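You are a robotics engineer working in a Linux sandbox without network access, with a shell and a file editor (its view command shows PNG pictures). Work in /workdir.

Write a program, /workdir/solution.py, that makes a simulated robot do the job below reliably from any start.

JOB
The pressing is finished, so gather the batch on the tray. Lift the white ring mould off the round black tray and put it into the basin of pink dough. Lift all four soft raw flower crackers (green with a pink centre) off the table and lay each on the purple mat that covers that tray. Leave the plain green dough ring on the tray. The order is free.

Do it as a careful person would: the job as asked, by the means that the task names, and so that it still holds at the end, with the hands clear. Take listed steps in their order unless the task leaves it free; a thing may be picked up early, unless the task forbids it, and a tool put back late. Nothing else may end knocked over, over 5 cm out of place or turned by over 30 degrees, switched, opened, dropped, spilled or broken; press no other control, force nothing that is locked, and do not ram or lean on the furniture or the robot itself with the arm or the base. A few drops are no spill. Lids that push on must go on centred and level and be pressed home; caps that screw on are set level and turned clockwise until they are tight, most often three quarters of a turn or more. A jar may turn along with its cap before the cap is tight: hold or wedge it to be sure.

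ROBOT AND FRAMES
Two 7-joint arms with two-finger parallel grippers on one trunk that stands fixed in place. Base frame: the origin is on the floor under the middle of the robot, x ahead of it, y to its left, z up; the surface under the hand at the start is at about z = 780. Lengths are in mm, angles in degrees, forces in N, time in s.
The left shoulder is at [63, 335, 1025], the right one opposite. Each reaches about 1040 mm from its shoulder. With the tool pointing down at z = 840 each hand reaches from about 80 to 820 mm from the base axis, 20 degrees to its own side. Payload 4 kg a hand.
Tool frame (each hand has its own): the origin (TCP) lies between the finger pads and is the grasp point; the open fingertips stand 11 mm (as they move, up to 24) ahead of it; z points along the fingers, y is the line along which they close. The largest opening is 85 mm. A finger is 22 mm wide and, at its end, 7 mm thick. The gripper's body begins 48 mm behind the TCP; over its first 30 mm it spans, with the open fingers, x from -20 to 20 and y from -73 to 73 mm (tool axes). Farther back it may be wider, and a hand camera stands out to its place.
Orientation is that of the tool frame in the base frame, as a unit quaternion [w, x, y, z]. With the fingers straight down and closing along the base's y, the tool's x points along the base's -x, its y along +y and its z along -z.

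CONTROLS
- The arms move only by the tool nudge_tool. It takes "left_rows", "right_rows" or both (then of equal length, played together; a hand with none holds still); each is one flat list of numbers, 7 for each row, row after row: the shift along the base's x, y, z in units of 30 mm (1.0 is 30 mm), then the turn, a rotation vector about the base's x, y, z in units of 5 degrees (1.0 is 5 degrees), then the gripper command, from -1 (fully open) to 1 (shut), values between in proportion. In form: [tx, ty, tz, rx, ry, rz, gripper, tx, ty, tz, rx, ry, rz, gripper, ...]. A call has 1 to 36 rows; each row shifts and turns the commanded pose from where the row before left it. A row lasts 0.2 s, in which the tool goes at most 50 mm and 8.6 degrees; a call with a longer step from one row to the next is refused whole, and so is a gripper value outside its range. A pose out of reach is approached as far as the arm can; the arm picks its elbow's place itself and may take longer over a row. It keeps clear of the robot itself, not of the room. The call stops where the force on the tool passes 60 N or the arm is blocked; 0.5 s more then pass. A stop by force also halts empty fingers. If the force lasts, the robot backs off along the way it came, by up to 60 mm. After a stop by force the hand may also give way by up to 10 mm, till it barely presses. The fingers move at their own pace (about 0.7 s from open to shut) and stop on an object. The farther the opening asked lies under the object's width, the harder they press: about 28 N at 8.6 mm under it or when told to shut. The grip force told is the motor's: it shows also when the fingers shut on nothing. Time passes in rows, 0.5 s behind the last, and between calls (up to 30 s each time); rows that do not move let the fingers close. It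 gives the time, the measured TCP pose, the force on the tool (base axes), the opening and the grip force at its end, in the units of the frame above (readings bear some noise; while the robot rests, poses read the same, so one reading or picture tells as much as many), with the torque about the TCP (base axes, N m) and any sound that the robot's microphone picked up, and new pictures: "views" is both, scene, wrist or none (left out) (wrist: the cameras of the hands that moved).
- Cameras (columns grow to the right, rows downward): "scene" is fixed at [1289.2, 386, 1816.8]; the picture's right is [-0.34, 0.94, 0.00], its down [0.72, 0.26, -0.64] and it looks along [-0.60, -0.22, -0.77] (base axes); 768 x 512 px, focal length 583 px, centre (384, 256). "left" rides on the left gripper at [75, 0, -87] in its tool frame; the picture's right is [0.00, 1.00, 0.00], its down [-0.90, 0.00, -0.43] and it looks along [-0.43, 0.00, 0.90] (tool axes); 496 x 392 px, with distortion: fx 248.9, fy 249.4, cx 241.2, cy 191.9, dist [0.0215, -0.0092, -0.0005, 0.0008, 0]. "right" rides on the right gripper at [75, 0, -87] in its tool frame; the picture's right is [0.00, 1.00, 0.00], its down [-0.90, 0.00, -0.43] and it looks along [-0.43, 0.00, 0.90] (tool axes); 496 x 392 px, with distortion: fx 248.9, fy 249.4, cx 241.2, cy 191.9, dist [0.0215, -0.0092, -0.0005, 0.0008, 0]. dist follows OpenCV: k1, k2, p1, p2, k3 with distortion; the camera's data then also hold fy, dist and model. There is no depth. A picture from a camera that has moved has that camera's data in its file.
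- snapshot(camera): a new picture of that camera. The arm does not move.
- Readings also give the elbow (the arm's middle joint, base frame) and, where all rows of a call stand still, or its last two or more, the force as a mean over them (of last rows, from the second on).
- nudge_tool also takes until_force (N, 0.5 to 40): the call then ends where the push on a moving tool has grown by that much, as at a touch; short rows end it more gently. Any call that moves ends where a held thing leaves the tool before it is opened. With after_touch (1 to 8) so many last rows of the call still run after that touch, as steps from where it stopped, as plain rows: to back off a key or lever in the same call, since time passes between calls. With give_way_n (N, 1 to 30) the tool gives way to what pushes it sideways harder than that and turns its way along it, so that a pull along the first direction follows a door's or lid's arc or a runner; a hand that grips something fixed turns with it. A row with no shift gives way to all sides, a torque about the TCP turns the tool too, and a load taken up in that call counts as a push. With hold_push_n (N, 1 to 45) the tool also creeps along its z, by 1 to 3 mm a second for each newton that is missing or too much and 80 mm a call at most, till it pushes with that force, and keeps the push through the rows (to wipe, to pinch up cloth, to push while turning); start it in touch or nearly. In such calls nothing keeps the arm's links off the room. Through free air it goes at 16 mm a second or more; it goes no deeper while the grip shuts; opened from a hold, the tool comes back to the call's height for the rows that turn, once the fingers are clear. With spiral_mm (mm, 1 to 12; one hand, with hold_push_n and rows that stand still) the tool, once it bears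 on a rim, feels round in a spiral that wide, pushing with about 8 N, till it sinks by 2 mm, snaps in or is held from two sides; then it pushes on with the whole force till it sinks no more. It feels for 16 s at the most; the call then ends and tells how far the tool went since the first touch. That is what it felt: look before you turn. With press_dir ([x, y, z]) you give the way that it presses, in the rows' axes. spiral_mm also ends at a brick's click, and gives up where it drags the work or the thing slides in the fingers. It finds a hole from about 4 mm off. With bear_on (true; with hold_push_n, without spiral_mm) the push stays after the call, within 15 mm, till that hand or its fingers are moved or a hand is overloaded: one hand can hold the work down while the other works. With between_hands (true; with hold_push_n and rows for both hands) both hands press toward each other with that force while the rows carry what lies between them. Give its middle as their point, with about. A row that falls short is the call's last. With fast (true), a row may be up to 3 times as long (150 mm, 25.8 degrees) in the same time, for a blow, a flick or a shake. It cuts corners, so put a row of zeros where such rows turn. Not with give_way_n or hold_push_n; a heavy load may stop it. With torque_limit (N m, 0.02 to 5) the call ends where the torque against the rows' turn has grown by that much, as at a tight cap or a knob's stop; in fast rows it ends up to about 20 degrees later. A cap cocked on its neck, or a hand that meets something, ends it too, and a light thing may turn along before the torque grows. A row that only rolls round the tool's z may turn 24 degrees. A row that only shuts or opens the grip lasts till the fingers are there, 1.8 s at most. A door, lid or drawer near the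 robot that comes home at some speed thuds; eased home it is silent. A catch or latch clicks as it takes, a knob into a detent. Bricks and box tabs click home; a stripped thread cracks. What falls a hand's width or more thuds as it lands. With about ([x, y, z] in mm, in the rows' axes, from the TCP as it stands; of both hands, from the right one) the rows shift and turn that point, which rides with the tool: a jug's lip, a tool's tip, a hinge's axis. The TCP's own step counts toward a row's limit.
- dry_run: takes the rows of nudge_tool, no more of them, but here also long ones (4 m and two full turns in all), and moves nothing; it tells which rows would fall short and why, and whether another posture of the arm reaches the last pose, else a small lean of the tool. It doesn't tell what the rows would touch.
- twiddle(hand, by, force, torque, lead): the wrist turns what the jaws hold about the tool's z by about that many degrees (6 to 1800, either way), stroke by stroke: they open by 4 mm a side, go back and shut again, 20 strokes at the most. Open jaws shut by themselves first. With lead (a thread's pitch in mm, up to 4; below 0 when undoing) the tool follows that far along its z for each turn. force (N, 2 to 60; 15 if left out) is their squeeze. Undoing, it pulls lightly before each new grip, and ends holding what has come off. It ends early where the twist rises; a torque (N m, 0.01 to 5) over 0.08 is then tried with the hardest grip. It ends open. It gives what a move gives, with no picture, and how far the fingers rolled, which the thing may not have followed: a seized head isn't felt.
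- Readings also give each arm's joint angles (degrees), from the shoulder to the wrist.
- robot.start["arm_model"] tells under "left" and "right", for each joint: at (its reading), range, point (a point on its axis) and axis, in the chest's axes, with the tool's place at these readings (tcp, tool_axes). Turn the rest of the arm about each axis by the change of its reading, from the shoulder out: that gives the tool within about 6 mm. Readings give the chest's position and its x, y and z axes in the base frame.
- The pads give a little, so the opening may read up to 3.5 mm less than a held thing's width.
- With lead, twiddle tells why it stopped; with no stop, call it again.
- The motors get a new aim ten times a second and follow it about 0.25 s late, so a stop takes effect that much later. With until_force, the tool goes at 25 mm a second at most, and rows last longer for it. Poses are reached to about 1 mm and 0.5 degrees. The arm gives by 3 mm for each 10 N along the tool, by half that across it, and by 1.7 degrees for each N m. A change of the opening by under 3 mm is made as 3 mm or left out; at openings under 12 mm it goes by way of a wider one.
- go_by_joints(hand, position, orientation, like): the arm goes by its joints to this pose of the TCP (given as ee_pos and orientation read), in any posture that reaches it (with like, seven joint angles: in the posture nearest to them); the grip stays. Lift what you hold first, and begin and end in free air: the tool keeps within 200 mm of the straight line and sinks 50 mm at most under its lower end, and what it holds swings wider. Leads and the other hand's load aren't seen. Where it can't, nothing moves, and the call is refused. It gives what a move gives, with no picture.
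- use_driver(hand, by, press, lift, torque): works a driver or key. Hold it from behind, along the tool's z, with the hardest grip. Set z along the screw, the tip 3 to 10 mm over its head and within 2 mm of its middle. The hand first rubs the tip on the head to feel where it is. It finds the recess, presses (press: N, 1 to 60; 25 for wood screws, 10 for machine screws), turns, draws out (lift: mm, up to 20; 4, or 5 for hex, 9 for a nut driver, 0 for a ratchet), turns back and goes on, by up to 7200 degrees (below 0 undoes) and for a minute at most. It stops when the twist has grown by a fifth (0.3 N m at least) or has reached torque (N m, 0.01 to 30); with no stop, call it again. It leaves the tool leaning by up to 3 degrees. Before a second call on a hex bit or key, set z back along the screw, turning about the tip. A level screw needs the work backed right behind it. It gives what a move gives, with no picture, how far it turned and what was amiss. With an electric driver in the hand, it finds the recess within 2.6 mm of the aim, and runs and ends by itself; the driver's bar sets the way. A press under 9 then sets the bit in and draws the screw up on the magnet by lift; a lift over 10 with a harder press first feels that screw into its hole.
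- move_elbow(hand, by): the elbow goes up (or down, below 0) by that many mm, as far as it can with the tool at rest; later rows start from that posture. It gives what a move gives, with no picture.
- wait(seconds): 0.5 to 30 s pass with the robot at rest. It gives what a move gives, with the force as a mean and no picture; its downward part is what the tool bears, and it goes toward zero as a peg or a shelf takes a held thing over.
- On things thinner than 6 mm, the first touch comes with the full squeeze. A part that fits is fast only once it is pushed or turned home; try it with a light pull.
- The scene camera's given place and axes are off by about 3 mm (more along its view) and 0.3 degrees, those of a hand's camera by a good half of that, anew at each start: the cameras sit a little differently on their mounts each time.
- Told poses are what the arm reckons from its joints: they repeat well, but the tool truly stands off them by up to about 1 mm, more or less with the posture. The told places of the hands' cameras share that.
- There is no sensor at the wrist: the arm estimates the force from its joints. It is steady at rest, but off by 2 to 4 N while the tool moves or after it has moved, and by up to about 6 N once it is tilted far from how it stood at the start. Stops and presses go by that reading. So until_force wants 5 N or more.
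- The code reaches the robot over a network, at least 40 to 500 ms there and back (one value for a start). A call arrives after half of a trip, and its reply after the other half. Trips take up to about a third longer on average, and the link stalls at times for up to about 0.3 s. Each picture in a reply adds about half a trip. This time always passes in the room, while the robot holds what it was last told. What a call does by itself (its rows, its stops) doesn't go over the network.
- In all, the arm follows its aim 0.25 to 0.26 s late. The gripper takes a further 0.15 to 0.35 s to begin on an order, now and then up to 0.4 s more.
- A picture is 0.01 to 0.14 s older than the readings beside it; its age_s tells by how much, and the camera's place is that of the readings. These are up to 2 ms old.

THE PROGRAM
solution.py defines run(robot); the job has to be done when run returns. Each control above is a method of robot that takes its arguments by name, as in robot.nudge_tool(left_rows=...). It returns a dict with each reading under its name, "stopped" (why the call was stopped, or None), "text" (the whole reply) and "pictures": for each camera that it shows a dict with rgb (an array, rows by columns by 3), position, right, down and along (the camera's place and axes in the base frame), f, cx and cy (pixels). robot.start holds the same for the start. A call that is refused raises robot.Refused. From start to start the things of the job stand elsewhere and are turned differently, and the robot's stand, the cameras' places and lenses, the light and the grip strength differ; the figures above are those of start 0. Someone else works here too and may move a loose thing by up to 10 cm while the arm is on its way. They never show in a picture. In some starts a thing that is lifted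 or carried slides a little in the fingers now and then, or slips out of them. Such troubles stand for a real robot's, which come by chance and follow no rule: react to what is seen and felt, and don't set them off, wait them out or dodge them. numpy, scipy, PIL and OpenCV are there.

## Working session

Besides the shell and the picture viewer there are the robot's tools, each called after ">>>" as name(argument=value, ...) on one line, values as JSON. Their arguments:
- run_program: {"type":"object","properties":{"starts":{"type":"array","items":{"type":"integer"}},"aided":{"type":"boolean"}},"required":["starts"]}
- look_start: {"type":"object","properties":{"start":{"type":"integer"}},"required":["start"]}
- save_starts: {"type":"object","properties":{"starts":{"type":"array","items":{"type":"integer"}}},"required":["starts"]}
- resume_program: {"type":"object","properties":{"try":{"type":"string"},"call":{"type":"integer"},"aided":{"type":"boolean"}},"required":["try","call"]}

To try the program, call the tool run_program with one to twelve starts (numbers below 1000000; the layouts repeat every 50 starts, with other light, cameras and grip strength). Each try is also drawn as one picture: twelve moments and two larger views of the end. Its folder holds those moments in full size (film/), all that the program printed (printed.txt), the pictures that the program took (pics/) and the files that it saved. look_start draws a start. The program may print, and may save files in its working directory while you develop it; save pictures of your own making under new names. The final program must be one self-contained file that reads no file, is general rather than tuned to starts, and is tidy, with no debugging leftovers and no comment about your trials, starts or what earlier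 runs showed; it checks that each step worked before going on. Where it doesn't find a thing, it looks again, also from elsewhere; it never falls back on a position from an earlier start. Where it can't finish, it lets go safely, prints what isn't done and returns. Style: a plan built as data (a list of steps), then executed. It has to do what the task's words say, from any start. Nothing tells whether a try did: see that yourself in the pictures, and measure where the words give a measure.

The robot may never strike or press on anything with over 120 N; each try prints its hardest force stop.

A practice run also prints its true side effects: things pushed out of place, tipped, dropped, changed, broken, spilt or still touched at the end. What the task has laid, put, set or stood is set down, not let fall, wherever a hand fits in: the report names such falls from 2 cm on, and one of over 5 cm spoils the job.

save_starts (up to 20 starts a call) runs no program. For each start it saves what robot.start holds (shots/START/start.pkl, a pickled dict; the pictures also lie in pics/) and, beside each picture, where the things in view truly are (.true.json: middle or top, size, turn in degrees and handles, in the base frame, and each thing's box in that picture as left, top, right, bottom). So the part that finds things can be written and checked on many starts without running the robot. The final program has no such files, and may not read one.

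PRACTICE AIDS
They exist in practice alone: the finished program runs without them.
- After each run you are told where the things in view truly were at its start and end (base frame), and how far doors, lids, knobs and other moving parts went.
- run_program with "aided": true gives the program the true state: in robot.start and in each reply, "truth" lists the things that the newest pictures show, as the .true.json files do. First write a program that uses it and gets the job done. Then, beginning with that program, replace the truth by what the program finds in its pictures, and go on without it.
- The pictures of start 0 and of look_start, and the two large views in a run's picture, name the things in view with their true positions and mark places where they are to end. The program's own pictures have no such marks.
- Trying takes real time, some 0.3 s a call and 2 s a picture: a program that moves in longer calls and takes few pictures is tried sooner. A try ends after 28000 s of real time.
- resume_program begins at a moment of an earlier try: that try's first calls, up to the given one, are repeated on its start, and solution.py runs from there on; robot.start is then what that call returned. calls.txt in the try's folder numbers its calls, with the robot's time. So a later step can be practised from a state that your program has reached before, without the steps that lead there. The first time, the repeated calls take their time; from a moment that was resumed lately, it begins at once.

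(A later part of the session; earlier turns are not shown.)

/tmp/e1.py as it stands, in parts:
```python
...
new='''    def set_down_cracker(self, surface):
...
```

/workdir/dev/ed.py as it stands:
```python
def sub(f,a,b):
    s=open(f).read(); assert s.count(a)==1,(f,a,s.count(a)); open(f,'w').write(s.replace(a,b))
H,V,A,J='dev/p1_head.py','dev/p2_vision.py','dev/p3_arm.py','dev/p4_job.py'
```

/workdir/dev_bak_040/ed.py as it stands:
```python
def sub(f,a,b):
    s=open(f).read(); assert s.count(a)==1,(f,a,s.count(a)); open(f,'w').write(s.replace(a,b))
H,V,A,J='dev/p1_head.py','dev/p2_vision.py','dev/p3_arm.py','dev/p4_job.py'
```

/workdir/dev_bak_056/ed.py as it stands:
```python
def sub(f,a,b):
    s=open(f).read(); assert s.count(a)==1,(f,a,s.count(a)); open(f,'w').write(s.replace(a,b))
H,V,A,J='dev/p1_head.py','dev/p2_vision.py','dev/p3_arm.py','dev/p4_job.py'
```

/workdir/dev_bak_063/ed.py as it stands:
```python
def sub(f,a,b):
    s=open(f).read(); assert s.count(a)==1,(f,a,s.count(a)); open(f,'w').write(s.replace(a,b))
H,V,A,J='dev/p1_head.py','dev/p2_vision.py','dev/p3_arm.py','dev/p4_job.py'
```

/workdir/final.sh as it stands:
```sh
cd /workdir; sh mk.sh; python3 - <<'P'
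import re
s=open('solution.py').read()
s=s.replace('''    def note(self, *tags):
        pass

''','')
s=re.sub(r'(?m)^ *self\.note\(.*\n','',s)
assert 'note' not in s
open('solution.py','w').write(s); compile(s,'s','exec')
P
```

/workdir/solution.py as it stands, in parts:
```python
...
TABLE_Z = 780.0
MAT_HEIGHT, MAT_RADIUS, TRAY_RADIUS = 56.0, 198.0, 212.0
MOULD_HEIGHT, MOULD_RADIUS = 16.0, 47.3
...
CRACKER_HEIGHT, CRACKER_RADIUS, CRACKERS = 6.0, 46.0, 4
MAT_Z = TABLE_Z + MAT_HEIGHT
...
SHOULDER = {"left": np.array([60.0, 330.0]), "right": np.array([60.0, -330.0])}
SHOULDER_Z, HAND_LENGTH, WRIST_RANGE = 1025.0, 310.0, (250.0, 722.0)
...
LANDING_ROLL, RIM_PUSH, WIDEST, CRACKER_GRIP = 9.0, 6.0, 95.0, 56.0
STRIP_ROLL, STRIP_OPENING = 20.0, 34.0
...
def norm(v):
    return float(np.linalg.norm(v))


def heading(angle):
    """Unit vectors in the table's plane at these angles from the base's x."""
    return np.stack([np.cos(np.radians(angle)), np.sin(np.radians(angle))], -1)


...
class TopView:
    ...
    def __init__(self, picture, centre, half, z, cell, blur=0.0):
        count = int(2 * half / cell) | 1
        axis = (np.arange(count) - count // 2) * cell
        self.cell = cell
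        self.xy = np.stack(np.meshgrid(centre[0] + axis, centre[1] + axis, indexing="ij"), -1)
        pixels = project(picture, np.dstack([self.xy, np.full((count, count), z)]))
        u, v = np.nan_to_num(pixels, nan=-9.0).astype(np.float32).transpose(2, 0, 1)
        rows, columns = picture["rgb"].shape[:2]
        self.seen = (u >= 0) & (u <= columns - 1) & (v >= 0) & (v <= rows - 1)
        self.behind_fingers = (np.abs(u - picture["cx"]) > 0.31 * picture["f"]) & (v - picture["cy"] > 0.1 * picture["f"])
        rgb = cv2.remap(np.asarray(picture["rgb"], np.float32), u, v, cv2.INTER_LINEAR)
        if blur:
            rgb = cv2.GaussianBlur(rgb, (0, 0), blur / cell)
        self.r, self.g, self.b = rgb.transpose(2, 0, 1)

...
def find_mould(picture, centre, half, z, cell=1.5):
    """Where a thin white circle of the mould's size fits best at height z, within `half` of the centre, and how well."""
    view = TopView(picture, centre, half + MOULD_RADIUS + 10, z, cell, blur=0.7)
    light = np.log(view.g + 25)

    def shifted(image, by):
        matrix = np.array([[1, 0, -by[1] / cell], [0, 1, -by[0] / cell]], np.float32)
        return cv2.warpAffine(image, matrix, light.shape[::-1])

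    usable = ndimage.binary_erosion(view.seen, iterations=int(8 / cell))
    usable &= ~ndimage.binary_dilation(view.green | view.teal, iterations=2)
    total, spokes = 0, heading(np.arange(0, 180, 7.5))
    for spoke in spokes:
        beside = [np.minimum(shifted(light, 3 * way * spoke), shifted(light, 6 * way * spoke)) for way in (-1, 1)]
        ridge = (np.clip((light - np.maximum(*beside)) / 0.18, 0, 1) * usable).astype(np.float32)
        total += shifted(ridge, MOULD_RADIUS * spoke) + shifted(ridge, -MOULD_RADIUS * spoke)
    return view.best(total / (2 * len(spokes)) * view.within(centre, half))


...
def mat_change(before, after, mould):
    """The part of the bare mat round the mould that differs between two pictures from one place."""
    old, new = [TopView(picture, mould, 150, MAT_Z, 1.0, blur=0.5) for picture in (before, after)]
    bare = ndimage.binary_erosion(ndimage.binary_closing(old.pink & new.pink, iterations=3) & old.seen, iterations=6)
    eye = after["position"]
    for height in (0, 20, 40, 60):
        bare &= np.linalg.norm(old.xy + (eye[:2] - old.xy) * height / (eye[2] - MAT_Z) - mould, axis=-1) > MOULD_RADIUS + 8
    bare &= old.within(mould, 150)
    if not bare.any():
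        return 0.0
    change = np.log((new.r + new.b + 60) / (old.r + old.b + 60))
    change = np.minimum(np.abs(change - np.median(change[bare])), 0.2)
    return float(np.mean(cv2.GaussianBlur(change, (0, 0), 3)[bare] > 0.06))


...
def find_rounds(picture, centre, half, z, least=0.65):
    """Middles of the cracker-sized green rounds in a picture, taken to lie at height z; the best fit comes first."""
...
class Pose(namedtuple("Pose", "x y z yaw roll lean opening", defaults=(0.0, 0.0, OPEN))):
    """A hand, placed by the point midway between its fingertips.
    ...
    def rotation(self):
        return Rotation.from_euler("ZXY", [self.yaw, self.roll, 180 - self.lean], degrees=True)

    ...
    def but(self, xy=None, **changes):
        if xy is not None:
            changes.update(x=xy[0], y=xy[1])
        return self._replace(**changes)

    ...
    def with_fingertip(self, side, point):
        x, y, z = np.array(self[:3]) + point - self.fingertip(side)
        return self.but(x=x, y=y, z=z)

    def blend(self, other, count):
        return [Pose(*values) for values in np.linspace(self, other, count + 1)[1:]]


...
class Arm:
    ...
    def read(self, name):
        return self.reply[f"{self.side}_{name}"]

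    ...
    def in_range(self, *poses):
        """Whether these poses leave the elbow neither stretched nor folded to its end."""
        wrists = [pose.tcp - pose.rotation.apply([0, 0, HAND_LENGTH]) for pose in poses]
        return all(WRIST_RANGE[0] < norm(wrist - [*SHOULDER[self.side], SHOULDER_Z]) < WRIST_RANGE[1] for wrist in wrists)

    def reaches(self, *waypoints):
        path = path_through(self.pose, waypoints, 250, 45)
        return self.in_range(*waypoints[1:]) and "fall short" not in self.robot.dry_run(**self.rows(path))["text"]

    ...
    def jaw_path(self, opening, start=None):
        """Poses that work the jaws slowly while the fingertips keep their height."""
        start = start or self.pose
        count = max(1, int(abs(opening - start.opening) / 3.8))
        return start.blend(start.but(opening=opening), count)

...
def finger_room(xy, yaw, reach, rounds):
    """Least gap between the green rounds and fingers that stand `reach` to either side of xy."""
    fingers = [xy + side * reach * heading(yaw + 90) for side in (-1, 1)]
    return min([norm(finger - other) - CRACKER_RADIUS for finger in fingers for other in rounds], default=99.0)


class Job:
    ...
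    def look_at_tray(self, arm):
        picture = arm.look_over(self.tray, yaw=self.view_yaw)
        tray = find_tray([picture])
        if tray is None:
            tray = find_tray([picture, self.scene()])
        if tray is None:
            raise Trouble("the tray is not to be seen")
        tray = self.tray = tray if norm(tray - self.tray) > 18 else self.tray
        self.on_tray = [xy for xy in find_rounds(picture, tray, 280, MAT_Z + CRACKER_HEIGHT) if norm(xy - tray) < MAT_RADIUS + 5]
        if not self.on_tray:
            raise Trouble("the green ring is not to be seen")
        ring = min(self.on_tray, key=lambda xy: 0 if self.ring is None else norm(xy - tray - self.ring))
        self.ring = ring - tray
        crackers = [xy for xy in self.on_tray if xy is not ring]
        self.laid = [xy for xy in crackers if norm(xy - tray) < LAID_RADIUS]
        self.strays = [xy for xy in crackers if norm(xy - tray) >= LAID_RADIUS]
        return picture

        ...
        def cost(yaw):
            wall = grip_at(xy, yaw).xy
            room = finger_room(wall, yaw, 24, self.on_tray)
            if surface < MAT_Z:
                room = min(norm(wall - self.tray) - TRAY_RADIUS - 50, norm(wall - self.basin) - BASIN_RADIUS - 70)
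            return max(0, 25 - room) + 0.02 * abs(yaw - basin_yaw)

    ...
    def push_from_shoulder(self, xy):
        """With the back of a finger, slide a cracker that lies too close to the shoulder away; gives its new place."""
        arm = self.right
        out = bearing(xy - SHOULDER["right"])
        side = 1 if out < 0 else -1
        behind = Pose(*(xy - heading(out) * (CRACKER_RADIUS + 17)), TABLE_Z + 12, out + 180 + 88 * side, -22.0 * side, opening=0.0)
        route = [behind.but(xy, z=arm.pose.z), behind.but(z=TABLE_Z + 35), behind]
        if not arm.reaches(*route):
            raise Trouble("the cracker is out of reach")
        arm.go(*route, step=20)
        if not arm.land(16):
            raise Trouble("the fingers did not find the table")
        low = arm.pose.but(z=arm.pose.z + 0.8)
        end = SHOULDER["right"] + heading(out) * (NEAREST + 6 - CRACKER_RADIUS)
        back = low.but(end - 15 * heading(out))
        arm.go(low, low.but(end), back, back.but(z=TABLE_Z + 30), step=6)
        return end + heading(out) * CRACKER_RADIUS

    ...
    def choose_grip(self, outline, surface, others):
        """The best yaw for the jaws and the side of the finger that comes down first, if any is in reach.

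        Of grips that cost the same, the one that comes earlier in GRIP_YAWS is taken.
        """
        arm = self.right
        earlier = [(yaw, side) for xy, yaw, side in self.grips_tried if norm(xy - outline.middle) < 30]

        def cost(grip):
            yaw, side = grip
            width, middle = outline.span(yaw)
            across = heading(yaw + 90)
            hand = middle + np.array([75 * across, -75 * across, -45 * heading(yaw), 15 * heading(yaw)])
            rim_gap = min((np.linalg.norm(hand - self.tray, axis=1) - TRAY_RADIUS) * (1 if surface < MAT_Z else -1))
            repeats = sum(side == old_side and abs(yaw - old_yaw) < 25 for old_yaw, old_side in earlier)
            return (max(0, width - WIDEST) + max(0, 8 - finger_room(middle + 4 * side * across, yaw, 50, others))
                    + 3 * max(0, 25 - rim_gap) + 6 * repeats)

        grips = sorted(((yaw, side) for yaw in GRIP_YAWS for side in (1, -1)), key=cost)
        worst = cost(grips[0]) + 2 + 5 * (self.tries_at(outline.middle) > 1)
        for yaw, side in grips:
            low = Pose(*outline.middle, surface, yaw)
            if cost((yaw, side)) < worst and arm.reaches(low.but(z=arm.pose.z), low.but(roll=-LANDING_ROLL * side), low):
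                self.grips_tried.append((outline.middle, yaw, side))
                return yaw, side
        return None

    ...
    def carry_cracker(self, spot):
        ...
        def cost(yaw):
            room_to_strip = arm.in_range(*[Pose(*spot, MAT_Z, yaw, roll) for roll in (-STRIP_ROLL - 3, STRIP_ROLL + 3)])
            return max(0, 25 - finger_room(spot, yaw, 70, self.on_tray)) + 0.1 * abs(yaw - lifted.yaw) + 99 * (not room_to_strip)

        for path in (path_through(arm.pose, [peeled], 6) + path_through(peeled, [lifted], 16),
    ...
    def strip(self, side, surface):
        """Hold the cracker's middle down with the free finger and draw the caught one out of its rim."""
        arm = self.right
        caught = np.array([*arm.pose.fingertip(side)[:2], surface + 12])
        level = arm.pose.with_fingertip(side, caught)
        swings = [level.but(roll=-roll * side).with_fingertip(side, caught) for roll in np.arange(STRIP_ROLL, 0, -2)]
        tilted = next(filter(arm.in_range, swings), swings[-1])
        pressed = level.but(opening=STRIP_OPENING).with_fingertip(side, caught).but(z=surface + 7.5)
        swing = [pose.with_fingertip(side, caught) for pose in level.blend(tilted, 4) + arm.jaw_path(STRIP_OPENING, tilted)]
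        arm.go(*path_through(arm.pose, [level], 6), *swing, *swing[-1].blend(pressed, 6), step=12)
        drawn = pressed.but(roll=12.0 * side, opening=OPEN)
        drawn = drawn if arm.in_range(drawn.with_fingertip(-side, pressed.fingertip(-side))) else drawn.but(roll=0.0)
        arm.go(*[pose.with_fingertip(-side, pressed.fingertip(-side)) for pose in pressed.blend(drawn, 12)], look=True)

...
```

```bash
cd /workdir && python3 - <<'P'
exec(open('dev/ed.py').read())
sub(V, '''        self.behind_fingers = (np.abs(u - picture["cx"]) > 0.31 * picture["f"]) & (v - picture["cy"] > 0.1 * picture["f"])
''', '''        sideways, downward = (u - picture["cx"]) / picture["f"], (v - picture["cy"]) / picture["f"]
        self.behind_fingers = (np.abs(sideways) > 0.31) & (downward > 0.1)
''')
sub(V, '''"""Where a thin white circle of the mould's size fits best at height z, within `half` of the centre, and how well."""''',
       '''"""Where, within `half` of the centre, a thin white circle of the mould's size fits at height z, and how well."""''')
sub(V, '''        bare &= np.linalg.norm(old.xy + (eye[:2] - old.xy) * height / (eye[2] - MAT_Z) - mould, axis=-1) > MOULD_RADIUS + 8
''', '''        sight = old.xy + (eye[:2] - old.xy) * height / (eye[2] - MAT_Z)
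        bare &= np.linalg.norm(sight - mould, axis=-1) > MOULD_RADIUS + 8
''')
sub(A, '''        wrists = [pose.tcp - pose.rotation.apply([0, 0, HAND_LENGTH]) for pose in poses]
        return all(WRIST_RANGE[0] < norm(wrist - [*SHOULDER[self.side], SHOULDER_Z]) < WRIST_RANGE[1] for wrist in wrists)
''', '''        shoulder = [*SHOULDER[self.side], SHOULDER_Z]
        wrists = [pose.tcp - pose.rotation.apply([0, 0, HAND_LENGTH]) for pose in poses]
        return all(WRIST_RANGE[0] < norm(wrist - shoulder) < WRIST_RANGE[1] for wrist in wrists)
''')
sub(J, '''        self.on_tray = [xy for xy in find_rounds(picture, tray, 280, MAT_Z + CRACKER_HEIGHT) if norm(xy - tray) < MAT_RADIUS + 5]
''', '''        rounds = find_rounds(picture, tray, 280, MAT_Z + CRACKER_HEIGHT)
        self.on_tray = [xy for xy in rounds if norm(xy - tray) < MAT_RADIUS + 5]
''')
sub(J, '''        behind = Pose(*(xy - heading(out) * (CRACKER_RADIUS + 17)), TABLE_Z + 12, out + 180 + 88 * side, -22.0 * side, opening=0.0)
''', '''        start = xy - heading(out) * (CRACKER_RADIUS + 17)
        behind = Pose(*start, TABLE_Z + 12, out + 180 + 88 * side, -22.0 * side, opening=0.0)
''')
sub(J, '''            if cost((yaw, side)) < worst and arm.reaches(low.but(z=arm.pose.z), low.but(roll=-LANDING_ROLL * side), low):
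''', '''            route = [low.but(z=arm.pose.z), low.but(roll=-LANDING_ROLL * side), low]
            if cost((yaw, side)) < worst and arm.reaches(*route):
''')
sub(J, '''            room_to_strip = arm.in_range(*[Pose(*spot, MAT_Z, yaw, roll) for roll in (-STRIP_ROLL - 3, STRIP_ROLL + 3)])
            return max(0, 25 - finger_room(spot, yaw, 70, self.on_tray)) + 0.1 * abs(yaw - lifted.yaw) + 99 * (not room_to_strip)
''', '''            room_to_strip = arm.in_range(*[Pose(*spot, MAT_Z, yaw, way * (STRIP_ROLL + 3)) for way in (-1, 1)])
            return (max(0, 25 - finger_room(spot, yaw, 70, self.on_tray))
                    + 0.1 * abs(yaw - lifted.yaw) + 99 * (not room_to_strip))
''')
sub(J, '''        swing = [pose.with_fingertip(side, caught) for pose in level.blend(tilted, 4) + arm.jaw_path(STRIP_OPENING, tilted)]
''', '''        swing = level.blend(tilted, 4) + arm.jaw_path(STRIP_OPENING, tilted)
        swing = [pose.with_fingertip(side, caught) for pose in swing]
''')
P
sh final.sh; awk 'length>120' solution.py; wc -l solution.py; cp solution.py dev/solution_065.py
```

```text
961 solution.py
```

>>> run_program(starts=[20,21,22,23,24,25,26,27,28,29])

```text
start 20: the program ran to its end; ended at 204 s after 106 calls; force stops 0; side effects: none; picture: runs/065_start20/film.png
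truly, at the start (base frame, mm): ring mould middle [491.0, 80.0, 845.0], turned -157.0 degrees; pink dough basin middle [784.0, 500.0, 863.0], turned -90.0 degrees; raw flower cracker middle [352.0, -285.0, 784.0]; round tray top top [449.0, 58.0, 832.0], turned -90.0 degrees; raw flower cracker middle [361.0, -399.0, 784.0]; raw flower cracker middle [485.0, -256.0, 785.0]; raw flower cracker middle [500.0, -399.0, 784.0]; net mat middle [440.0, 53.0, 835.0], its own corners [[301.0, 193.0, 835.0], [302.0, -85.0, 835.0], [563.0, -101.0, 835.0], [579.0, 191.0, 835.0]], 100% lying open; net mat middle [448.0, 58.0, 834.0], its own corners [[318.0, 207.0, 834.0], [296.0, -74.0, 834.0], [578.0, -92.0, 834.0], [582.0, 204.0, 834.0]], 100% lying open; net mat middle [453.0, 62.0, 833.0], its own corners [[311.0, 208.0, 833.0], [320.0, -94.0, 833.0], [595.0, -84.0, 833.0], [585.0, 216.0, 833.0]], 100% lying open; green dough ring middle [437.0, 191.0, 839.0]; round footed tray middle [449.0, 58.0, 806.0], turned -90.0 degrees
truly, at the end (base frame, mm): ring mould middle [845.0, 543.0, 793.0], turned -153.0 degrees; pink dough basin middle [784.0, 500.0, 863.0], turned -90.0 degrees; raw flower cracker middle [531.0, 95.0, 841.0]; round tray top top [449.0, 58.0, 832.0], turned -90.0 degrees; raw flower cracker middle [498.0, -12.0, 840.0]; raw flower cracker middle [362.0, 97.0, 841.0]; raw flower cracker middle [391.0, -10.0, 841.0]; pink dough plunger middle [392.0, 459.0, 815.0], turned 16.0 degrees; pink dough press middle [388.0, 472.0, 813.0], turned 16.0 degrees; green dough paddle middle [366.0, 676.0, 932.0], turned 121.0 degrees; pink dough paddle middle [653.0, 487.0, 893.0], turned 30.0 degrees; packing strap offcut middle [562.0, 386.0, 780.0], its own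 corners [[465.0, 369.0, 780.0], [459.0, 352.0, 780.0], [664.0, 405.0, 780.0], [660.0, 419.0, 780.0]], 100% lying open; green dough ring middle [442.0, 189.0, 839.0]; green dough middle [486.0, 761.0, 844.0]

start 21: the program ran to its end; ended at 257 s after 131 calls; force stops 0; side effects: none; picture: runs/065_start21/film.png
truly, at the start (base frame, mm): ring mould middle [482.0, 70.0, 842.0], turned -154.0 degrees; pink dough basin middle [784.0, 500.0, 863.0], turned -90.0 degrees; raw flower cracker middle [352.0, -285.0, 784.0]; round tray top top [449.0, 58.0, 832.0], turned -90.0 degrees; raw flower cracker middle [361.0, -399.0, 784.0]; raw flower cracker middle [485.0, -256.0, 785.0]; raw flower cracker middle [500.0, -399.0, 784.0]; net mat middle [440.0, 53.0, 835.0], its own corners [[301.0, 193.0, 835.0], [302.0, -85.0, 835.0], [562.0, -101.0, 835.0], [579.0, 191.0, 835.0]], 100% lying open; net mat middle [448.0, 58.0, 834.0], its own corners [[318.0, 207.0, 834.0], [296.0, -74.0, 834.0], [578.0, -92.0, 834.0], [583.0, 204.0, 834.0]], 100% lying open; net mat middle [453.0, 62.0, 833.0], its own corners [[311.0, 208.0, 833.0], [320.0, -94.0, 833.0], [595.0, -84.0, 833.0], [585.0, 216.0, 833.0]], 100% lying open; round footed tray middle [449.0, 58.0, 806.0], turned -90.0 degrees; green dough ring middle [436.0, 192.0, 839.0]
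truly, at the end (base frame, mm): ring mould middle [848.0, 543.0, 793.0], turned -151.0 degrees; pink dough basin middle [784.0, 500.0, 863.0], turned -90.0 degrees; raw flower cracker middle [527.0, 99.0, 841.0]; round tray top top [449.0, 58.0, 832.0], turned -90.0 degrees; raw flower cracker middle [486.0, -18.0, 840.0]; raw flower cracker middle [362.0, 102.0, 841.0]; raw flower cracker middle [389.0, -7.0, 841.0]; pink dough plunger middle [392.0, 459.0, 815.0], turned 16.0 degrees; pink dough press middle [388.0, 472.0, 813.0], turned 16.0 degrees; green dough paddle middle [366.0, 676.0, 932.0], turned 121.0 degrees; pink dough paddle middle [653.0, 487.0, 893.0], turned 30.0 degrees; packing strap offcut middle [562.0, 386.0, 780.0], its own corners [[465.0, 369.0, 780.0], [459.0, 352.0, 780.0], [664.0, 405.0, 780.0], [660.0, 419.0, 780.0]], 100% lying open; green dough ring middle [441.0, 189.0, 839.0]; green dough middle [486.0, 761.0, 844.0]
Setback before the mould lies in the basin: stopped in row 7 (left hand): the held thing left the tool; the commanded pose is now the measured one

start 22: the program ran to its end; ended at 240 s after 115 calls; force stops 0; side effects: none; picture: runs/065_start22/film.png
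truly, at the start (base frame, mm): ring mould middle [501.0, -27.0, 842.0], turned -116.0 degrees; pink dough basin middle [733.0, 500.0, 863.0], turned -90.0 degrees; raw flower cracker middle [302.0, -285.0, 784.0]; round tray top top [399.0, 58.0, 832.0], turned -90.0 degrees; raw flower cracker middle [311.0, -399.0, 784.0]; raw flower cracker middle [435.0, -256.0, 785.0]; raw flower cracker middle [450.0, -399.0, 784.0]; net mat middle [390.0, 53.0, 835.0], its own corners [[250.0, 193.0, 835.0], [252.0, -85.0, 835.0], [513.0, -101.0, 836.0], [529.0, 192.0, 835.0]], 100% lying open; net mat middle [398.0, 58.0, 834.0], its own corners [[268.0, 207.0, 834.0], [246.0, -74.0, 834.0], [528.0, -92.0, 834.0], [533.0, 204.0, 834.0]], 100% lying open; net mat middle [403.0, 62.0, 833.0], its own corners [[261.0, 208.0, 833.0], [270.0, -94.0, 833.0], [545.0, -84.0, 833.0], [535.0, 216.0, 833.0]], 100% lying open; round footed tray middle [399.0, 58.0, 806.0], turned -90.0 degrees; green dough ring middle [386.0, 192.0, 839.0]
truly, at the end (base frame, mm): ring mould middle [791.0, 550.0, 793.0], turned -114.0 degrees; pink dough basin middle [733.0, 500.0, 863.0], turned -90.0 degrees; raw flower cracker middle [339.0, -12.0, 841.0]; round tray top top [399.0, 58.0, 832.0], turned -90.0 degrees; raw flower cracker middle [438.0, -14.0, 840.0]; raw flower cracker middle [313.0, 99.0, 841.0]; raw flower cracker middle [476.0, 98.0, 841.0]; pink dough plunger middle [342.0, 459.0, 815.0], turned 16.0 degrees; pink dough press middle [338.0, 473.0, 813.0], turned 16.0 degrees; green dough paddle middle [316.0, 676.0, 932.0], turned 121.0 degrees; pink dough paddle middle [603.0, 487.0, 893.0], turned 30.0 degrees; packing strap offcut middle [512.0, 386.0, 780.0], its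 own corners [[415.0, 369.0, 780.0], [409.0, 352.0, 780.0], [614.0, 405.0, 780.0], [610.0, 419.0, 780.0]], 100% lying open; green dough ring middle [392.0, 189.0, 839.0]; pink dough middle [674.0, 484.0, 806.0]; green dough middle [436.0, 761.0, 844.0]; green dough plunger middle [497.0, 829.0, 935.0], turned 103.0 degrees

start 23: the program ran to its end; ended at 303 s after 133 calls; force stops 0; side effects: none; picture: runs/065_start23/film.png
truly, at the start (base frame, mm): ring mould middle [499.0, -131.0, 843.0], turned -117.0 degrees; pink dough basin middle [734.0, 400.0, 863.0], turned -90.0 degrees; raw flower cracker middle [302.0, -385.0, 784.0]; round tray top top [399.0, -42.0, 832.0], turned -90.0 degrees; raw flower cracker middle [311.0, -499.0, 784.0]; raw flower cracker middle [435.0, -356.0, 785.0]; raw flower cracker middle [450.0, -499.0, 784.0]; net mat middle [390.0, -47.0, 835.0], its own corners [[250.0, 93.0, 835.0], [251.0, -185.0, 835.0], [512.0, -200.0, 835.0], [529.0, 91.0, 835.0]], 100% lying open; green dough ring middle [386.0, 92.0, 839.0]; net mat middle [398.0, -42.0, 834.0], its own corners [[268.0, 107.0, 834.0], [246.0, -174.0, 834.0], [528.0, -192.0, 834.0], [533.0, 104.0, 834.0]], 100% lying open; net mat middle [403.0, -38.0, 833.0], its own corners [[261.0, 108.0, 833.0], [270.0, -194.0, 833.0], [545.0, -184.0, 833.0], [535.0, 116.0, 833.0]], 100% lying open; round footed tray middle [399.0, -42.0, 806.0], turned -90.0 degrees
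truly, at the end (base frame, mm): ring mould middle [794.0, 442.0, 793.0], turned -119.0 degrees; pink dough basin middle [734.0, 400.0, 863.0], turned -90.0 degrees; raw flower cracker middle [356.0, -122.0, 841.0]; round tray top top [399.0, -42.0, 832.0], turned -90.0 degrees; raw flower cracker middle [455.0, -108.0, 840.0]; raw flower cracker middle [321.0, -3.0, 841.0]; raw flower cracker middle [484.0, 7.0, 841.0]; green dough paddle middle [316.0, 576.0, 932.0], turned 121.0 degrees; pink dough paddle middle [603.0, 387.0, 893.0], turned 30.0 degrees; pink dough press middle [338.0, 372.0, 813.0], turned 16.0 degrees; pink dough plunger middle [342.0, 359.0, 815.0], turned 16.0 degrees; green dough middle [436.0, 661.0, 844.0]; green dough plunger middle [498.0, 729.0, 935.0], turned 103.0 degrees; green dough basin middle [426.0, 707.0, 863.0], turned -90.0 degrees; green dough press middle [327.0, 793.0, 909.0], turned 49.0 degrees; packing strap offcut middle [512.0, 286.0, 780.0], its own corners [[415.0, 269.0, 780.0], [409.0, 252.0, 780.0], [614.0, 305.0, 780.0], [610.0, 319.0, 780.0]], 100% lying open
Setback before the mould lies in the basin: stopped in row 5 (left hand): the held thing left the tool; the commanded pose is now the measured one

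start 24: the program ran to its end; ended at 211 s after 109 calls; force stops 0; side effects: none; picture: runs/065_start24/film.png
truly, at the start (base frame, mm): ring mould middle [273.0, 10.0, 843.0], turned 53.0 degrees; pink dough basin middle [734.0, 450.0, 863.0], turned -90.0 degrees; raw flower cracker middle [302.0, -335.0, 784.0]; round tray top top [399.0, 8.0, 832.0], turned -90.0 degrees; raw flower cracker middle [311.0, -449.0, 784.0]; raw flower cracker middle [435.0, -306.0, 785.0]; raw flower cracker middle [450.0, -449.0, 784.0]; net mat middle [398.0, 8.0, 834.0], its own corners [[268.0, 157.0, 834.0], [246.0, -124.0, 834.0], [528.0, -142.0, 834.0], [533.0, 154.0, 834.0]], 100% lying open; net mat middle [390.0, 3.0, 835.0], its own corners [[251.0, 142.0, 835.0], [252.0, -135.0, 835.0], [513.0, -151.0, 835.0], [529.0, 142.0, 835.0]], 100% lying open; net mat middle [403.0, 12.0, 833.0], its own corners [[261.0, 158.0, 833.0], [270.0, -143.0, 833.0], [545.0, -134.0, 833.0], [535.0, 166.0, 833.0]], 100% lying open; round footed tray middle [399.0, 8.0, 806.0], turned -90.0 degrees; green dough ring middle [386.0, 142.0, 839.0]
truly, at the end (base frame, mm): ring mould middle [791.0, 495.0, 793.0], turned 56.0 degrees; pink dough basin middle [734.0, 450.0, 863.0], turned -90.0 degrees; raw flower cracker middle [345.0, -62.0, 841.0]; round tray top top [399.0, 8.0, 832.0], turned -90.0 degrees; raw flower cracker middle [441.0, -62.0, 840.0]; raw flower cracker middle [317.0, 49.0, 841.0]; raw flower cracker middle [481.0, 51.0, 841.0]; green dough paddle middle [316.0, 626.0, 932.0], turned 121.0 degrees; pink dough plunger middle [342.0, 409.0, 815.0], turned 16.0 degrees; pink dough press middle [338.0, 422.0, 813.0], turned 16.0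 degrees; pink dough paddle middle [603.0, 436.0, 893.0], turned 30.0 degrees; green dough middle [436.0, 711.0, 844.0]; green dough plunger middle [498.0, 779.0, 935.0], turned 103.0 degrees; green dough basin middle [426.0, 757.0, 863.0], turned -90.0 degrees; pink dough middle [674.0, 434.0, 806.0]; green dough ring middle [384.0, 141.0, 839.0]

start 25: the program ran to its end; ended at 293 s after 134 calls; force stops 0; side effects: none; picture: runs/065_start25/film.png
truly, at the start (base frame, mm): ring mould middle [419.0, 84.0, 843.0], turned -93.0 degrees; pink dough basin middle [683.0, 500.0, 863.0], turned -90.0 degrees; raw flower cracker middle [252.0, -285.0, 784.0]; round tray top top [349.0, 58.0, 832.0], turned -90.0 degrees; raw flower cracker middle [261.0, -399.0, 784.0]; raw flower cracker middle [385.0, -256.0, 785.0]; raw flower cracker middle [400.0, -399.0, 784.0]; net mat middle [340.0, 53.0, 835.0], its own corners [[200.0, 193.0, 835.0], [202.0, -85.0, 835.0], [463.0, -101.0, 835.0], [479.0, 192.0, 835.0]], 100% lying open; net mat middle [348.0, 58.0, 834.0], its own corners [[218.0, 207.0, 834.0], [196.0, -74.0, 834.0], [478.0, -92.0, 834.0], [482.0, 204.0, 834.0]], 100% lying open; net mat middle [353.0, 62.0, 833.0], its own corners [[211.0, 208.0, 833.0], [220.0, -94.0, 833.0], [495.0, -84.0, 833.0], [485.0, 216.0, 833.0]], 100% lying open; round footed tray middle [349.0, 58.0, 806.0], turned -90.0 degrees; green dough ring middle [336.0, 192.0, 839.0]; net mat middle [655.0, -290.0, 781.0], its own corners [[531.0, -125.0, 781.0], [519.0, -442.0, 781.0], [808.0, -426.0, 781.0], [791.0, -138.0, 784.0]], 100% lying open
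truly, at the end (base frame, mm): ring mould middle [740.0, 542.0, 793.0], turned -103.0 degrees; pink dough basin middle [684.0, 500.0, 863.0], turned -90.0 degrees; raw flower cracker middle [405.0, -20.0, 840.0]; round tray top top [349.0, 58.0, 832.0], turned -90.0 degrees; raw flower cracker middle [282.0, -11.0, 840.0]; raw flower cracker middle [270.0, 99.0, 841.0]; raw flower cracker middle [439.0, 100.0, 841.0]; pink dough paddle middle [553.0, 487.0, 893.0], turned 30.0 degrees; pink dough plunger middle [292.0, 459.0, 815.0], turned 16.0 degrees; pink dough press middle [288.0, 473.0, 813.0], turned 16.0 degrees; green dough paddle middle [266.0, 676.0, 932.0], turned 121.0 degrees; packing strap offcut middle [462.0, 386.0, 780.0], its own corners [[365.0, 369.0, 780.0], [359.0, 352.0, 780.0], [564.0, 405.0, 780.0], [560.0, 419.0, 780.0]], 100% lying open; pink dough middle [624.0, 484.0, 806.0]; green dough ring middle [341.0, 191.0, 839.0]; green dough middle [386.0, 761.0, 844.0]; green dough plunger middle [447.0, 829.0, 935.0], turned 103.0 degrees

start 26: the program ran to its end; ended at 231 s after 118 calls; force stops 0; side effects: none; picture: runs/065_start26/film.png
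truly, at the start (base frame, mm): ring mould middle [475.0, -26.0, 842.0], turned 140.0 degrees; pink dough basin middle [734.0, 450.0, 863.0], turned -90.0 degrees; raw flower cracker middle [302.0, -335.0, 784.0]; round tray top top [399.0, 8.0, 832.0], turned -90.0 degrees; raw flower cracker middle [311.0, -449.0, 784.0]; raw flower cracker middle [435.0, -306.0, 785.0]; raw flower cracker middle [450.0, -449.0, 784.0]; net mat middle [390.0, 3.0, 835.0], its own corners [[250.0, 143.0, 835.0], [252.0, -135.0, 835.0], [513.0, -149.0, 835.0], [529.0, 142.0, 835.0]], 100% lying open; net mat middle [398.0, 8.0, 834.0], its own corners [[268.0, 157.0, 834.0], [246.0, -124.0, 834.0], [528.0, -142.0, 834.0], [533.0, 154.0, 834.0]], 100% lying open; net mat middle [403.0, 12.0, 833.0], its own corners [[261.0, 158.0, 833.0], [270.0, -144.0, 833.0], [545.0, -134.0, 833.0], [535.0, 166.0, 833.0]], 100% lying open; round footed tray middle [399.0, 8.0, 806.0], turned -90.0 degrees; green dough ring middle [386.0, 142.0, 839.0]
truly, at the end (base frame, mm): ring mould middle [797.0, 493.0, 793.0], turned 141.0 degrees; pink dough basin middle [734.0, 450.0, 863.0], turned -90.0 degrees; raw flower cracker middle [340.0, -64.0, 841.0]; round tray top top [399.0, 8.0, 832.0], turned -90.0 degrees; raw flower cracker middle [440.0, -64.0, 840.0]; raw flower cracker middle [313.0, 47.0, 841.0]; raw flower cracker middle [478.0, 46.0, 841.0]; green dough paddle middle [316.0, 626.0, 932.0], turned 121.0 degrees; pink dough plunger middle [342.0, 409.0, 815.0], turned 16.0 degrees; pink dough press middle [338.0, 422.0, 813.0], turned 16.0 degrees; pink dough paddle middle [603.0, 437.0, 893.0], turned 30.0 degrees; packing strap offcut middle [512.0, 336.0, 780.0], its own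 corners [[415.0, 319.0, 780.0], [409.0, 302.0, 780.0], [614.0, 355.0, 780.0], [610.0, 369.0, 780.0]], 100% lying open; green dough middle [436.0, 711.0, 844.0]; green dough plunger middle [498.0, 779.0, 935.0], turned 103.0 degrees; green dough basin middle [426.0, 757.0, 863.0], turned -90.0 degrees; pink dough middle [674.0, 434.0, 806.0]

start 27: the program ran to its end; ended at 249 s after 115 calls; force stops 0; side effects: none; picture: runs/065_start27/film.png
truly, at the start (base frame, mm): ring mould middle [448.0, -116.0, 842.0], turned -63.0 degrees; pink dough basin middle [734.0, 450.0, 863.0], turned -90.0 degrees; raw flower cracker middle [302.0, -335.0, 784.0]; round tray top top [399.0, 8.0, 832.0], turned -90.0 degrees; raw flower cracker middle [311.0, -449.0, 784.0]; raw flower cracker middle [435.0, -306.0, 785.0]; raw flower cracker middle [450.0, -449.0, 784.0]; net mat middle [390.0, 3.0, 835.0], its own corners [[250.0, 143.0, 835.0], [252.0, -135.0, 835.0], [510.0, -151.0, 835.0], [529.0, 141.0, 835.0]], 100% lying open; net mat middle [398.0, 8.0, 834.0], its own corners [[268.0, 157.0, 834.0], [246.0, -124.0, 834.0], [528.0, -142.0, 834.0], [533.0, 154.0, 834.0]], 100% lying open; net mat middle [403.0, 12.0, 833.0], its own corners [[261.0, 158.0, 833.0], [270.0, -144.0, 833.0], [545.0, -134.0, 833.0], [535.0, 166.0, 833.0]], 100% lying open; round footed tray middle [399.0, 8.0, 806.0], turned -90.0 degrees; green dough ring middle [386.0, 142.0, 839.0]
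truly, at the end (base frame, mm): ring mould middle [796.0, 497.0, 793.0], turned -69.0 degrees; pink dough basin middle [734.0, 450.0, 863.0], turned -90.0 degrees; raw flower cracker middle [455.0, -60.0, 841.0]; round tray top top [399.0, 8.0, 832.0], turned -90.0 degrees; raw flower cracker middle [478.0, 65.0, 840.0]; raw flower cracker middle [309.0, 51.0, 841.0]; raw flower cracker middle [335.0, -61.0, 841.0]; green dough paddle middle [316.0, 626.0, 932.0], turned 121.0 degrees; pink dough plunger middle [342.0, 409.0, 815.0], turned 16.0 degrees; pink dough press middle [338.0, 422.0, 813.0], turned 16.0 degrees; pink dough paddle middle [603.0, 437.0, 893.0], turned 30.0 degrees; bamboo stick middle [449.0, 401.0, 782.0], turned -86.0 degrees; packing strap offcut middle [512.0, 336.0, 780.0], its own corners [[415.0, 319.0, 780.0], [409.0, 302.0, 780.0], [614.0, 355.0, 780.0], [610.0, 369.0, 780.0]], 100% lying open; green dough middle [436.0, 711.0, 844.0]; green dough plunger middle [498.0, 779.0, 935.0], turned 103.0 degrees; green dough basin middle [426.0, 757.0, 863.0], turned -90.0 degrees

start 28: the program ran to its end; ended at 230 s after 109 calls; force stops 0; side effects: none; picture: runs/065_start28/film.png
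truly, at the start (base frame, mm): ring mould middle [414.0, -88.0, 842.0], turned -172.0 degrees; pink dough basin middle [734.0, 450.0, 863.0], turned -90.0 degrees; raw flower cracker middle [302.0, -335.0, 784.0]; round tray top top [399.0, 8.0, 832.0], turned -90.0 degrees; raw flower cracker middle [311.0, -449.0, 784.0]; raw flower cracker middle [435.0, -306.0, 785.0]; raw flower cracker middle [450.0, -449.0, 784.0]; net mat middle [403.0, 12.0, 833.0], its own corners [[261.0, 158.0, 833.0], [270.0, -144.0, 833.0], [545.0, -134.0, 833.0], [535.0, 166.0, 833.0]], 100% lying open; net mat middle [398.0, 8.0, 834.0], its own corners [[268.0, 157.0, 834.0], [247.0, -125.0, 834.0], [526.0, -142.0, 834.0], [533.0, 154.0, 834.0]], 100% lying open; net mat middle [390.0, 3.0, 835.0], its own corners [[250.0, 143.0, 835.0], [252.0, -135.0, 835.0], [511.0, -151.0, 835.0], [529.0, 141.0, 835.0]], 100% lying open; round footed tray middle [399.0, 8.0, 806.0], turned -90.0 degrees; green dough ring middle [386.0, 142.0, 839.0]
truly, at the end (base frame, mm): ring mould middle [797.0, 495.0, 793.0], turned -178.0 degrees; pink dough basin middle [734.0, 450.0, 863.0], turned -90.0 degrees; raw flower cracker middle [449.0, -74.0, 841.0]; round tray top top [399.0, 8.0, 832.0], turned -90.0 degrees; raw flower cracker middle [457.0, 42.0, 841.0]; raw flower cracker middle [308.0, 43.0, 841.0]; raw flower cracker middle [336.0, -64.0, 841.0]; green dough paddle middle [316.0, 626.0, 932.0], turned 121.0 degrees; pink dough plunger middle [342.0, 409.0, 815.0], turned 16.0 degrees; pink dough press middle [338.0, 422.0, 813.0], turned 16.0 degrees; pink dough paddle middle [602.0, 437.0, 893.0], turned 29.0 degrees; bamboo stick middle [449.0, 401.0, 782.0], turned -86.0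 degrees; packing strap offcut middle [512.0, 336.0, 780.0], its own corners [[415.0, 319.0, 780.0], [409.0, 302.0, 780.0], [614.0, 355.0, 780.0], [610.0, 369.0, 780.0]], 100% lying open; green dough middle [436.0, 711.0, 844.0]; green dough plunger middle [498.0, 779.0, 935.0], turned 103.0 degrees; green dough basin middle [426.0, 757.0, 863.0], turned -90.0 degrees

start 29: the program ran to its end; ended at 235 s after 115 calls; force stops 0; side effects: none; picture: runs/065_start29/film.png
truly, at the start (base frame, mm): ring mould middle [536.0, -69.0, 842.0], turned 18.0 degrees; pink dough basin middle [734.0, 400.0, 863.0], turned -90.0 degrees; raw flower cracker middle [302.0, -385.0, 784.0]; round tray top top [399.0, -42.0, 832.0], turned -90.0 degrees; raw flower cracker middle [311.0, -499.0, 784.0]; raw flower cracker middle [435.0, -356.0, 785.0]; raw flower cracker middle [450.0, -499.0, 784.0]; green dough ring middle [386.0, 92.0, 839.0]; net mat middle [403.0, -38.0, 833.0], its own corners [[261.0, 108.0, 833.0], [270.0, -194.0, 833.0], [545.0, -184.0, 833.0], [535.0, 116.0, 833.0]], 100% lying open; net mat middle [398.0, -42.0, 834.0], its own corners [[268.0, 107.0, 834.0], [246.0, -174.0, 834.0], [528.0, -192.0, 834.0], [533.0, 104.0, 834.0]], 100% lying open; net mat middle [390.0, -47.0, 835.0], its own corners [[250.0, 93.0, 835.0], [252.0, -185.0, 835.0], [512.0, -201.0, 835.0], [529.0, 92.0, 835.0]], 100% lying open; round footed tray middle [399.0, -42.0, 806.0], turned -90.0 degrees
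truly, at the end (base frame, mm): ring mould middle [798.0, 443.0, 793.0], turned 18.0 degrees; pink dough basin middle [734.0, 400.0, 863.0], turned -90.0 degrees; raw flower cracker middle [347.0, -109.0, 841.0]; round tray top top [399.0, -42.0, 832.0], turned -90.0 degrees; raw flower cracker middle [453.0, -101.0, 840.0]; raw flower cracker middle [314.0, 7.0, 841.0]; raw flower cracker middle [478.0, 7.0, 841.0]; green dough paddle middle [316.0, 576.0, 932.0], turned 121.0 degrees; pink dough paddle middle [603.0, 387.0, 893.0], turned 30.0 degrees; pink dough press middle [338.0, 372.0, 813.0], turned 16.0 degrees; pink dough plunger middle [342.0, 359.0, 815.0], turned 16.0 degrees; green dough middle [436.0, 661.0, 844.0]; green dough plunger middle [498.0, 729.0, 935.0], turned 103.0 degrees; green dough basin middle [426.0, 707.0, 863.0], turned -90.0 degrees; green dough press middle [327.0, 793.0, 909.0], turned 49.0 degrees; packing strap offcut middle [512.0, 286.0, 780.0], its own corners [[415.0, 269.0, 780.0], [409.0, 252.0, 780.0], [614.0, 305.0, 780.0], [610.0, 319.0, 780.0]], 100% lying open
```

```bash
cd /workdir; ls runs/065_start20/film; python3 - <<'P'
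from PIL import Image, ImageDraw
import glob
ims=[]
for s in range(20,30):
    f=sorted(glob.glob(f'runs/065_start{s}/film/*'))
    im=Image.open(f'runs/065_start{s}/film.png').convert('RGB').crop((20,600,620,1000)).crop((130,90,600,330))
    last=[x for x in f if x.endswith(('png','jpg'))][-1]
    im=Image.open(last).convert('RGB'); w,h=im.size
    im=im.crop((int(.22*w),int(.25*h),w,int(.8*h))).resize((600,282))
    ImageDraw.Draw(im).text((4,4),f'{s} {last.split("/")[-1]}',fill='yellow'); ims.append(im)
M=Image.new('RGB',(1800,282*4))
for i,im in enumerate(ims): M.paste(im,(600*(i%3),282*(i//3)))
M.save('v/end65.png')
P
```

```text
00_0s.png
01_14s.png
02_23s.png
03_38s.png
04_57s.png
05_76s.png
06_90s.png
07_108s.png
08_131s.png
09_158s.png
10_179s.png
11_204s.png
```

View /workdir/v/end65.png

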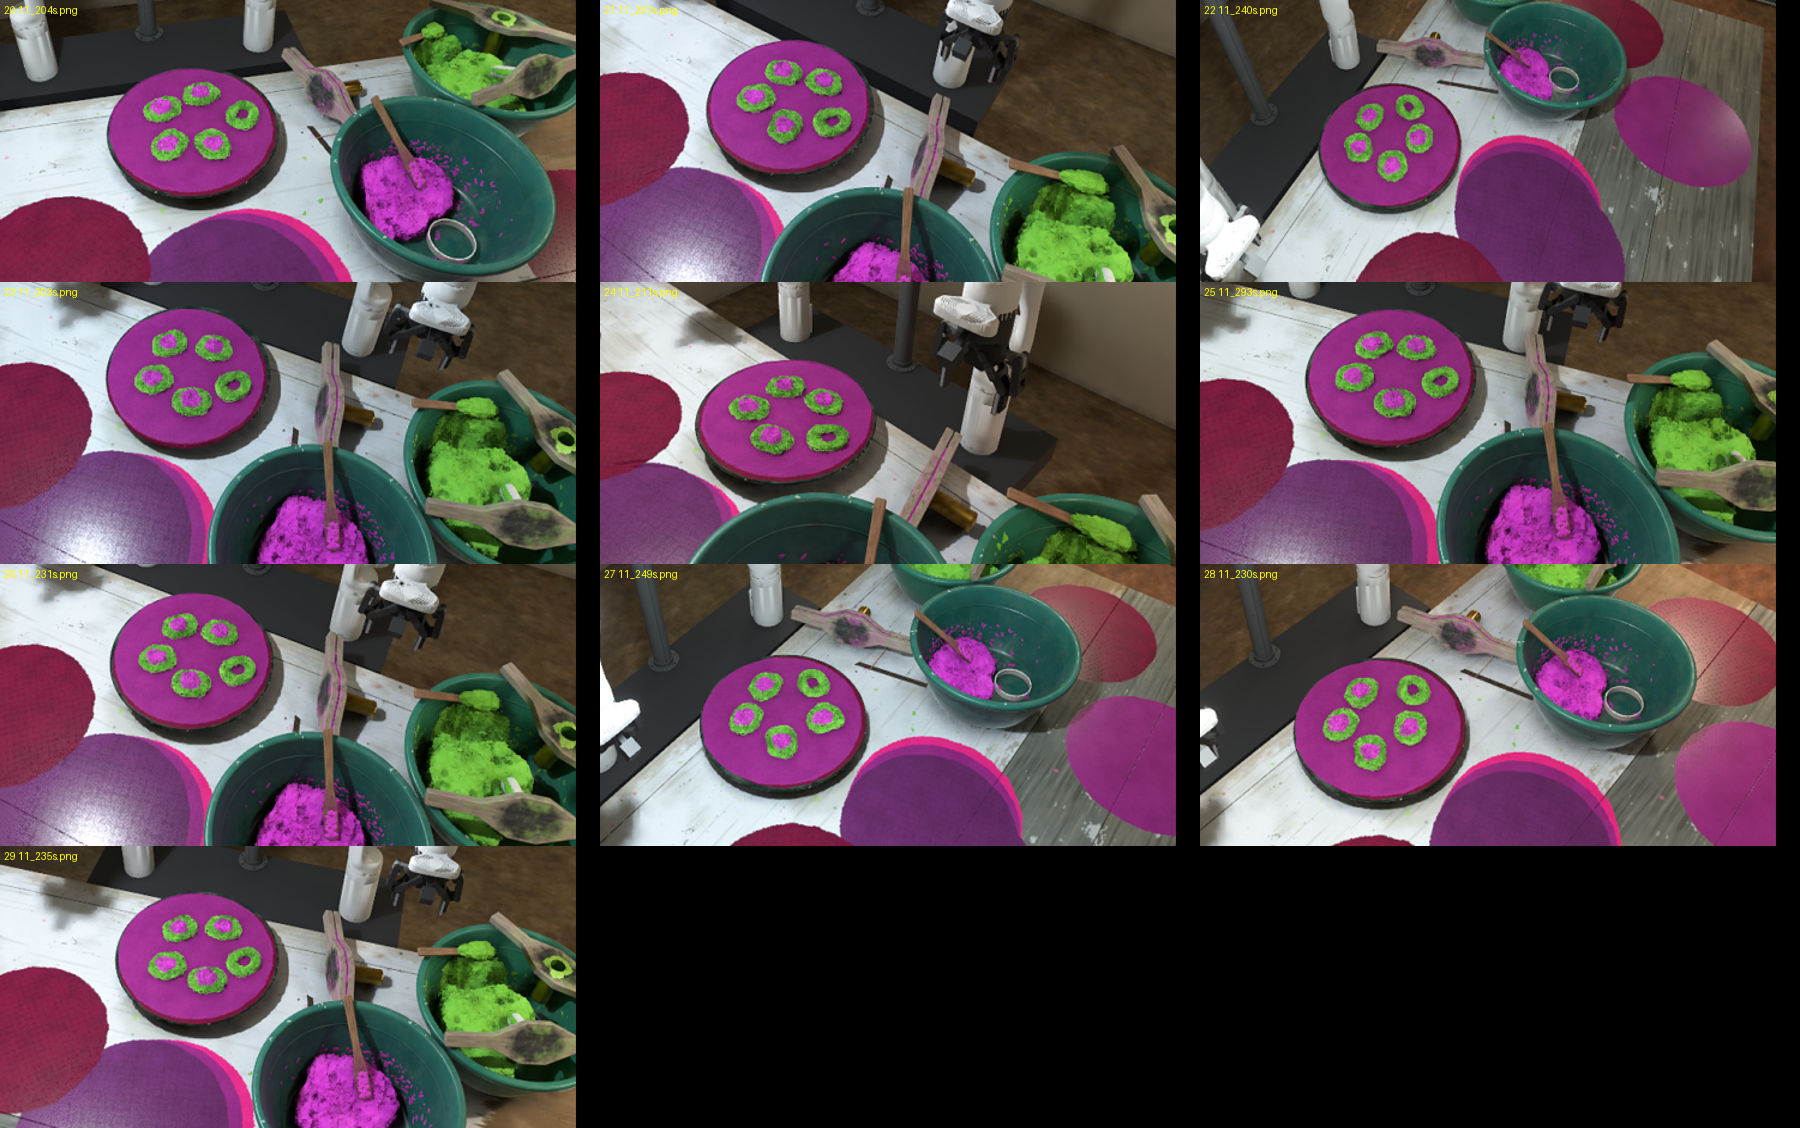

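```bash
cd /workdir && for s in 21 23; do ls runs/065_start$s/pics | grep png | head -24 | tr '\n' ' '; echo; sed -n 10,30p runs/065_start$s/calls.txt | tr '\n' ';'; echo; done; cmp solution.py dev/solution_065.py && echo same
```

```text
000_left.png 000_right.png 000_scene.png 005_scene.png 006_left.png 007_scene.png 009_left.png 011_left.png 014_left.png 015_left.png 020_left.png 030_right.png 033_left.png 034_scene.png 036_left.png 038_left.png 041_left.png 042_left.png 048_left.png 051_scene.png 060_left.png 063_scene.png 065_right.png 067_right.png 
10 24.0 s dry_run;11 25.8 s nudge_tool;12 27.2 s nudge_tool;13 28.6 s nudge_tool;14 30.5 s nudge_tool;15 33.3 s nudge_tool;16 35.0 s nudge_tool;17 37.2 s nudge_tool;18 39.1 s nudge_tool;19 40.6 s nudge_tool;20 41.8 s nudge_tool;21 45.4 s go_by_joints;22 46.3 s go_by_joints;23 46.5 s dry_run;24 50.0 s nudge_tool;25 56.4 s go_by_joints;26 59.0 s nudge_tool;27 59.3 s snapshot;28 59.6 s dry_run;29 63.5 s nudge_tool;30 64.3 s dry_run;
000_left.png 000_right.png 000_scene.png 005_scene.png 006_left.png 007_scene.png 009_left.png 012_left.png 014_left.png 016_left.png 021_left.png 030_right.png 033_left.png 034_scene.png 036_left.png 039_left.png 041_left.png 043_left.png 048_left.png 051_scene.png 060_left.png 063_scene.png 065_right.png 067_right.png 
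10 27.6 s dry_run;11 29.9 s nudge_tool;12 31.6 s nudge_tool;13 33.3 s nudge_tool;14 35.5 s nudge_tool;15 38.6 s nudge_tool;16 40.2 s nudge_tool;17 42.7 s nudge_tool;18 44.4 s nudge_tool;19 46.4 s nudge_tool;20 51.6 s go_by_joints;21 52.8 s go_by_joints;22 53.1 s dry_run;23 56.4 s nudge_tool;24 62.7 s go_by_joints;25 65.9 s nudge_tool;26 66.6 s snapshot;27 67.2 s dry_run;28 71.1 s nudge_tool;29 72.2 s dry_run;30 75.0 s nudge_tool;
same
```

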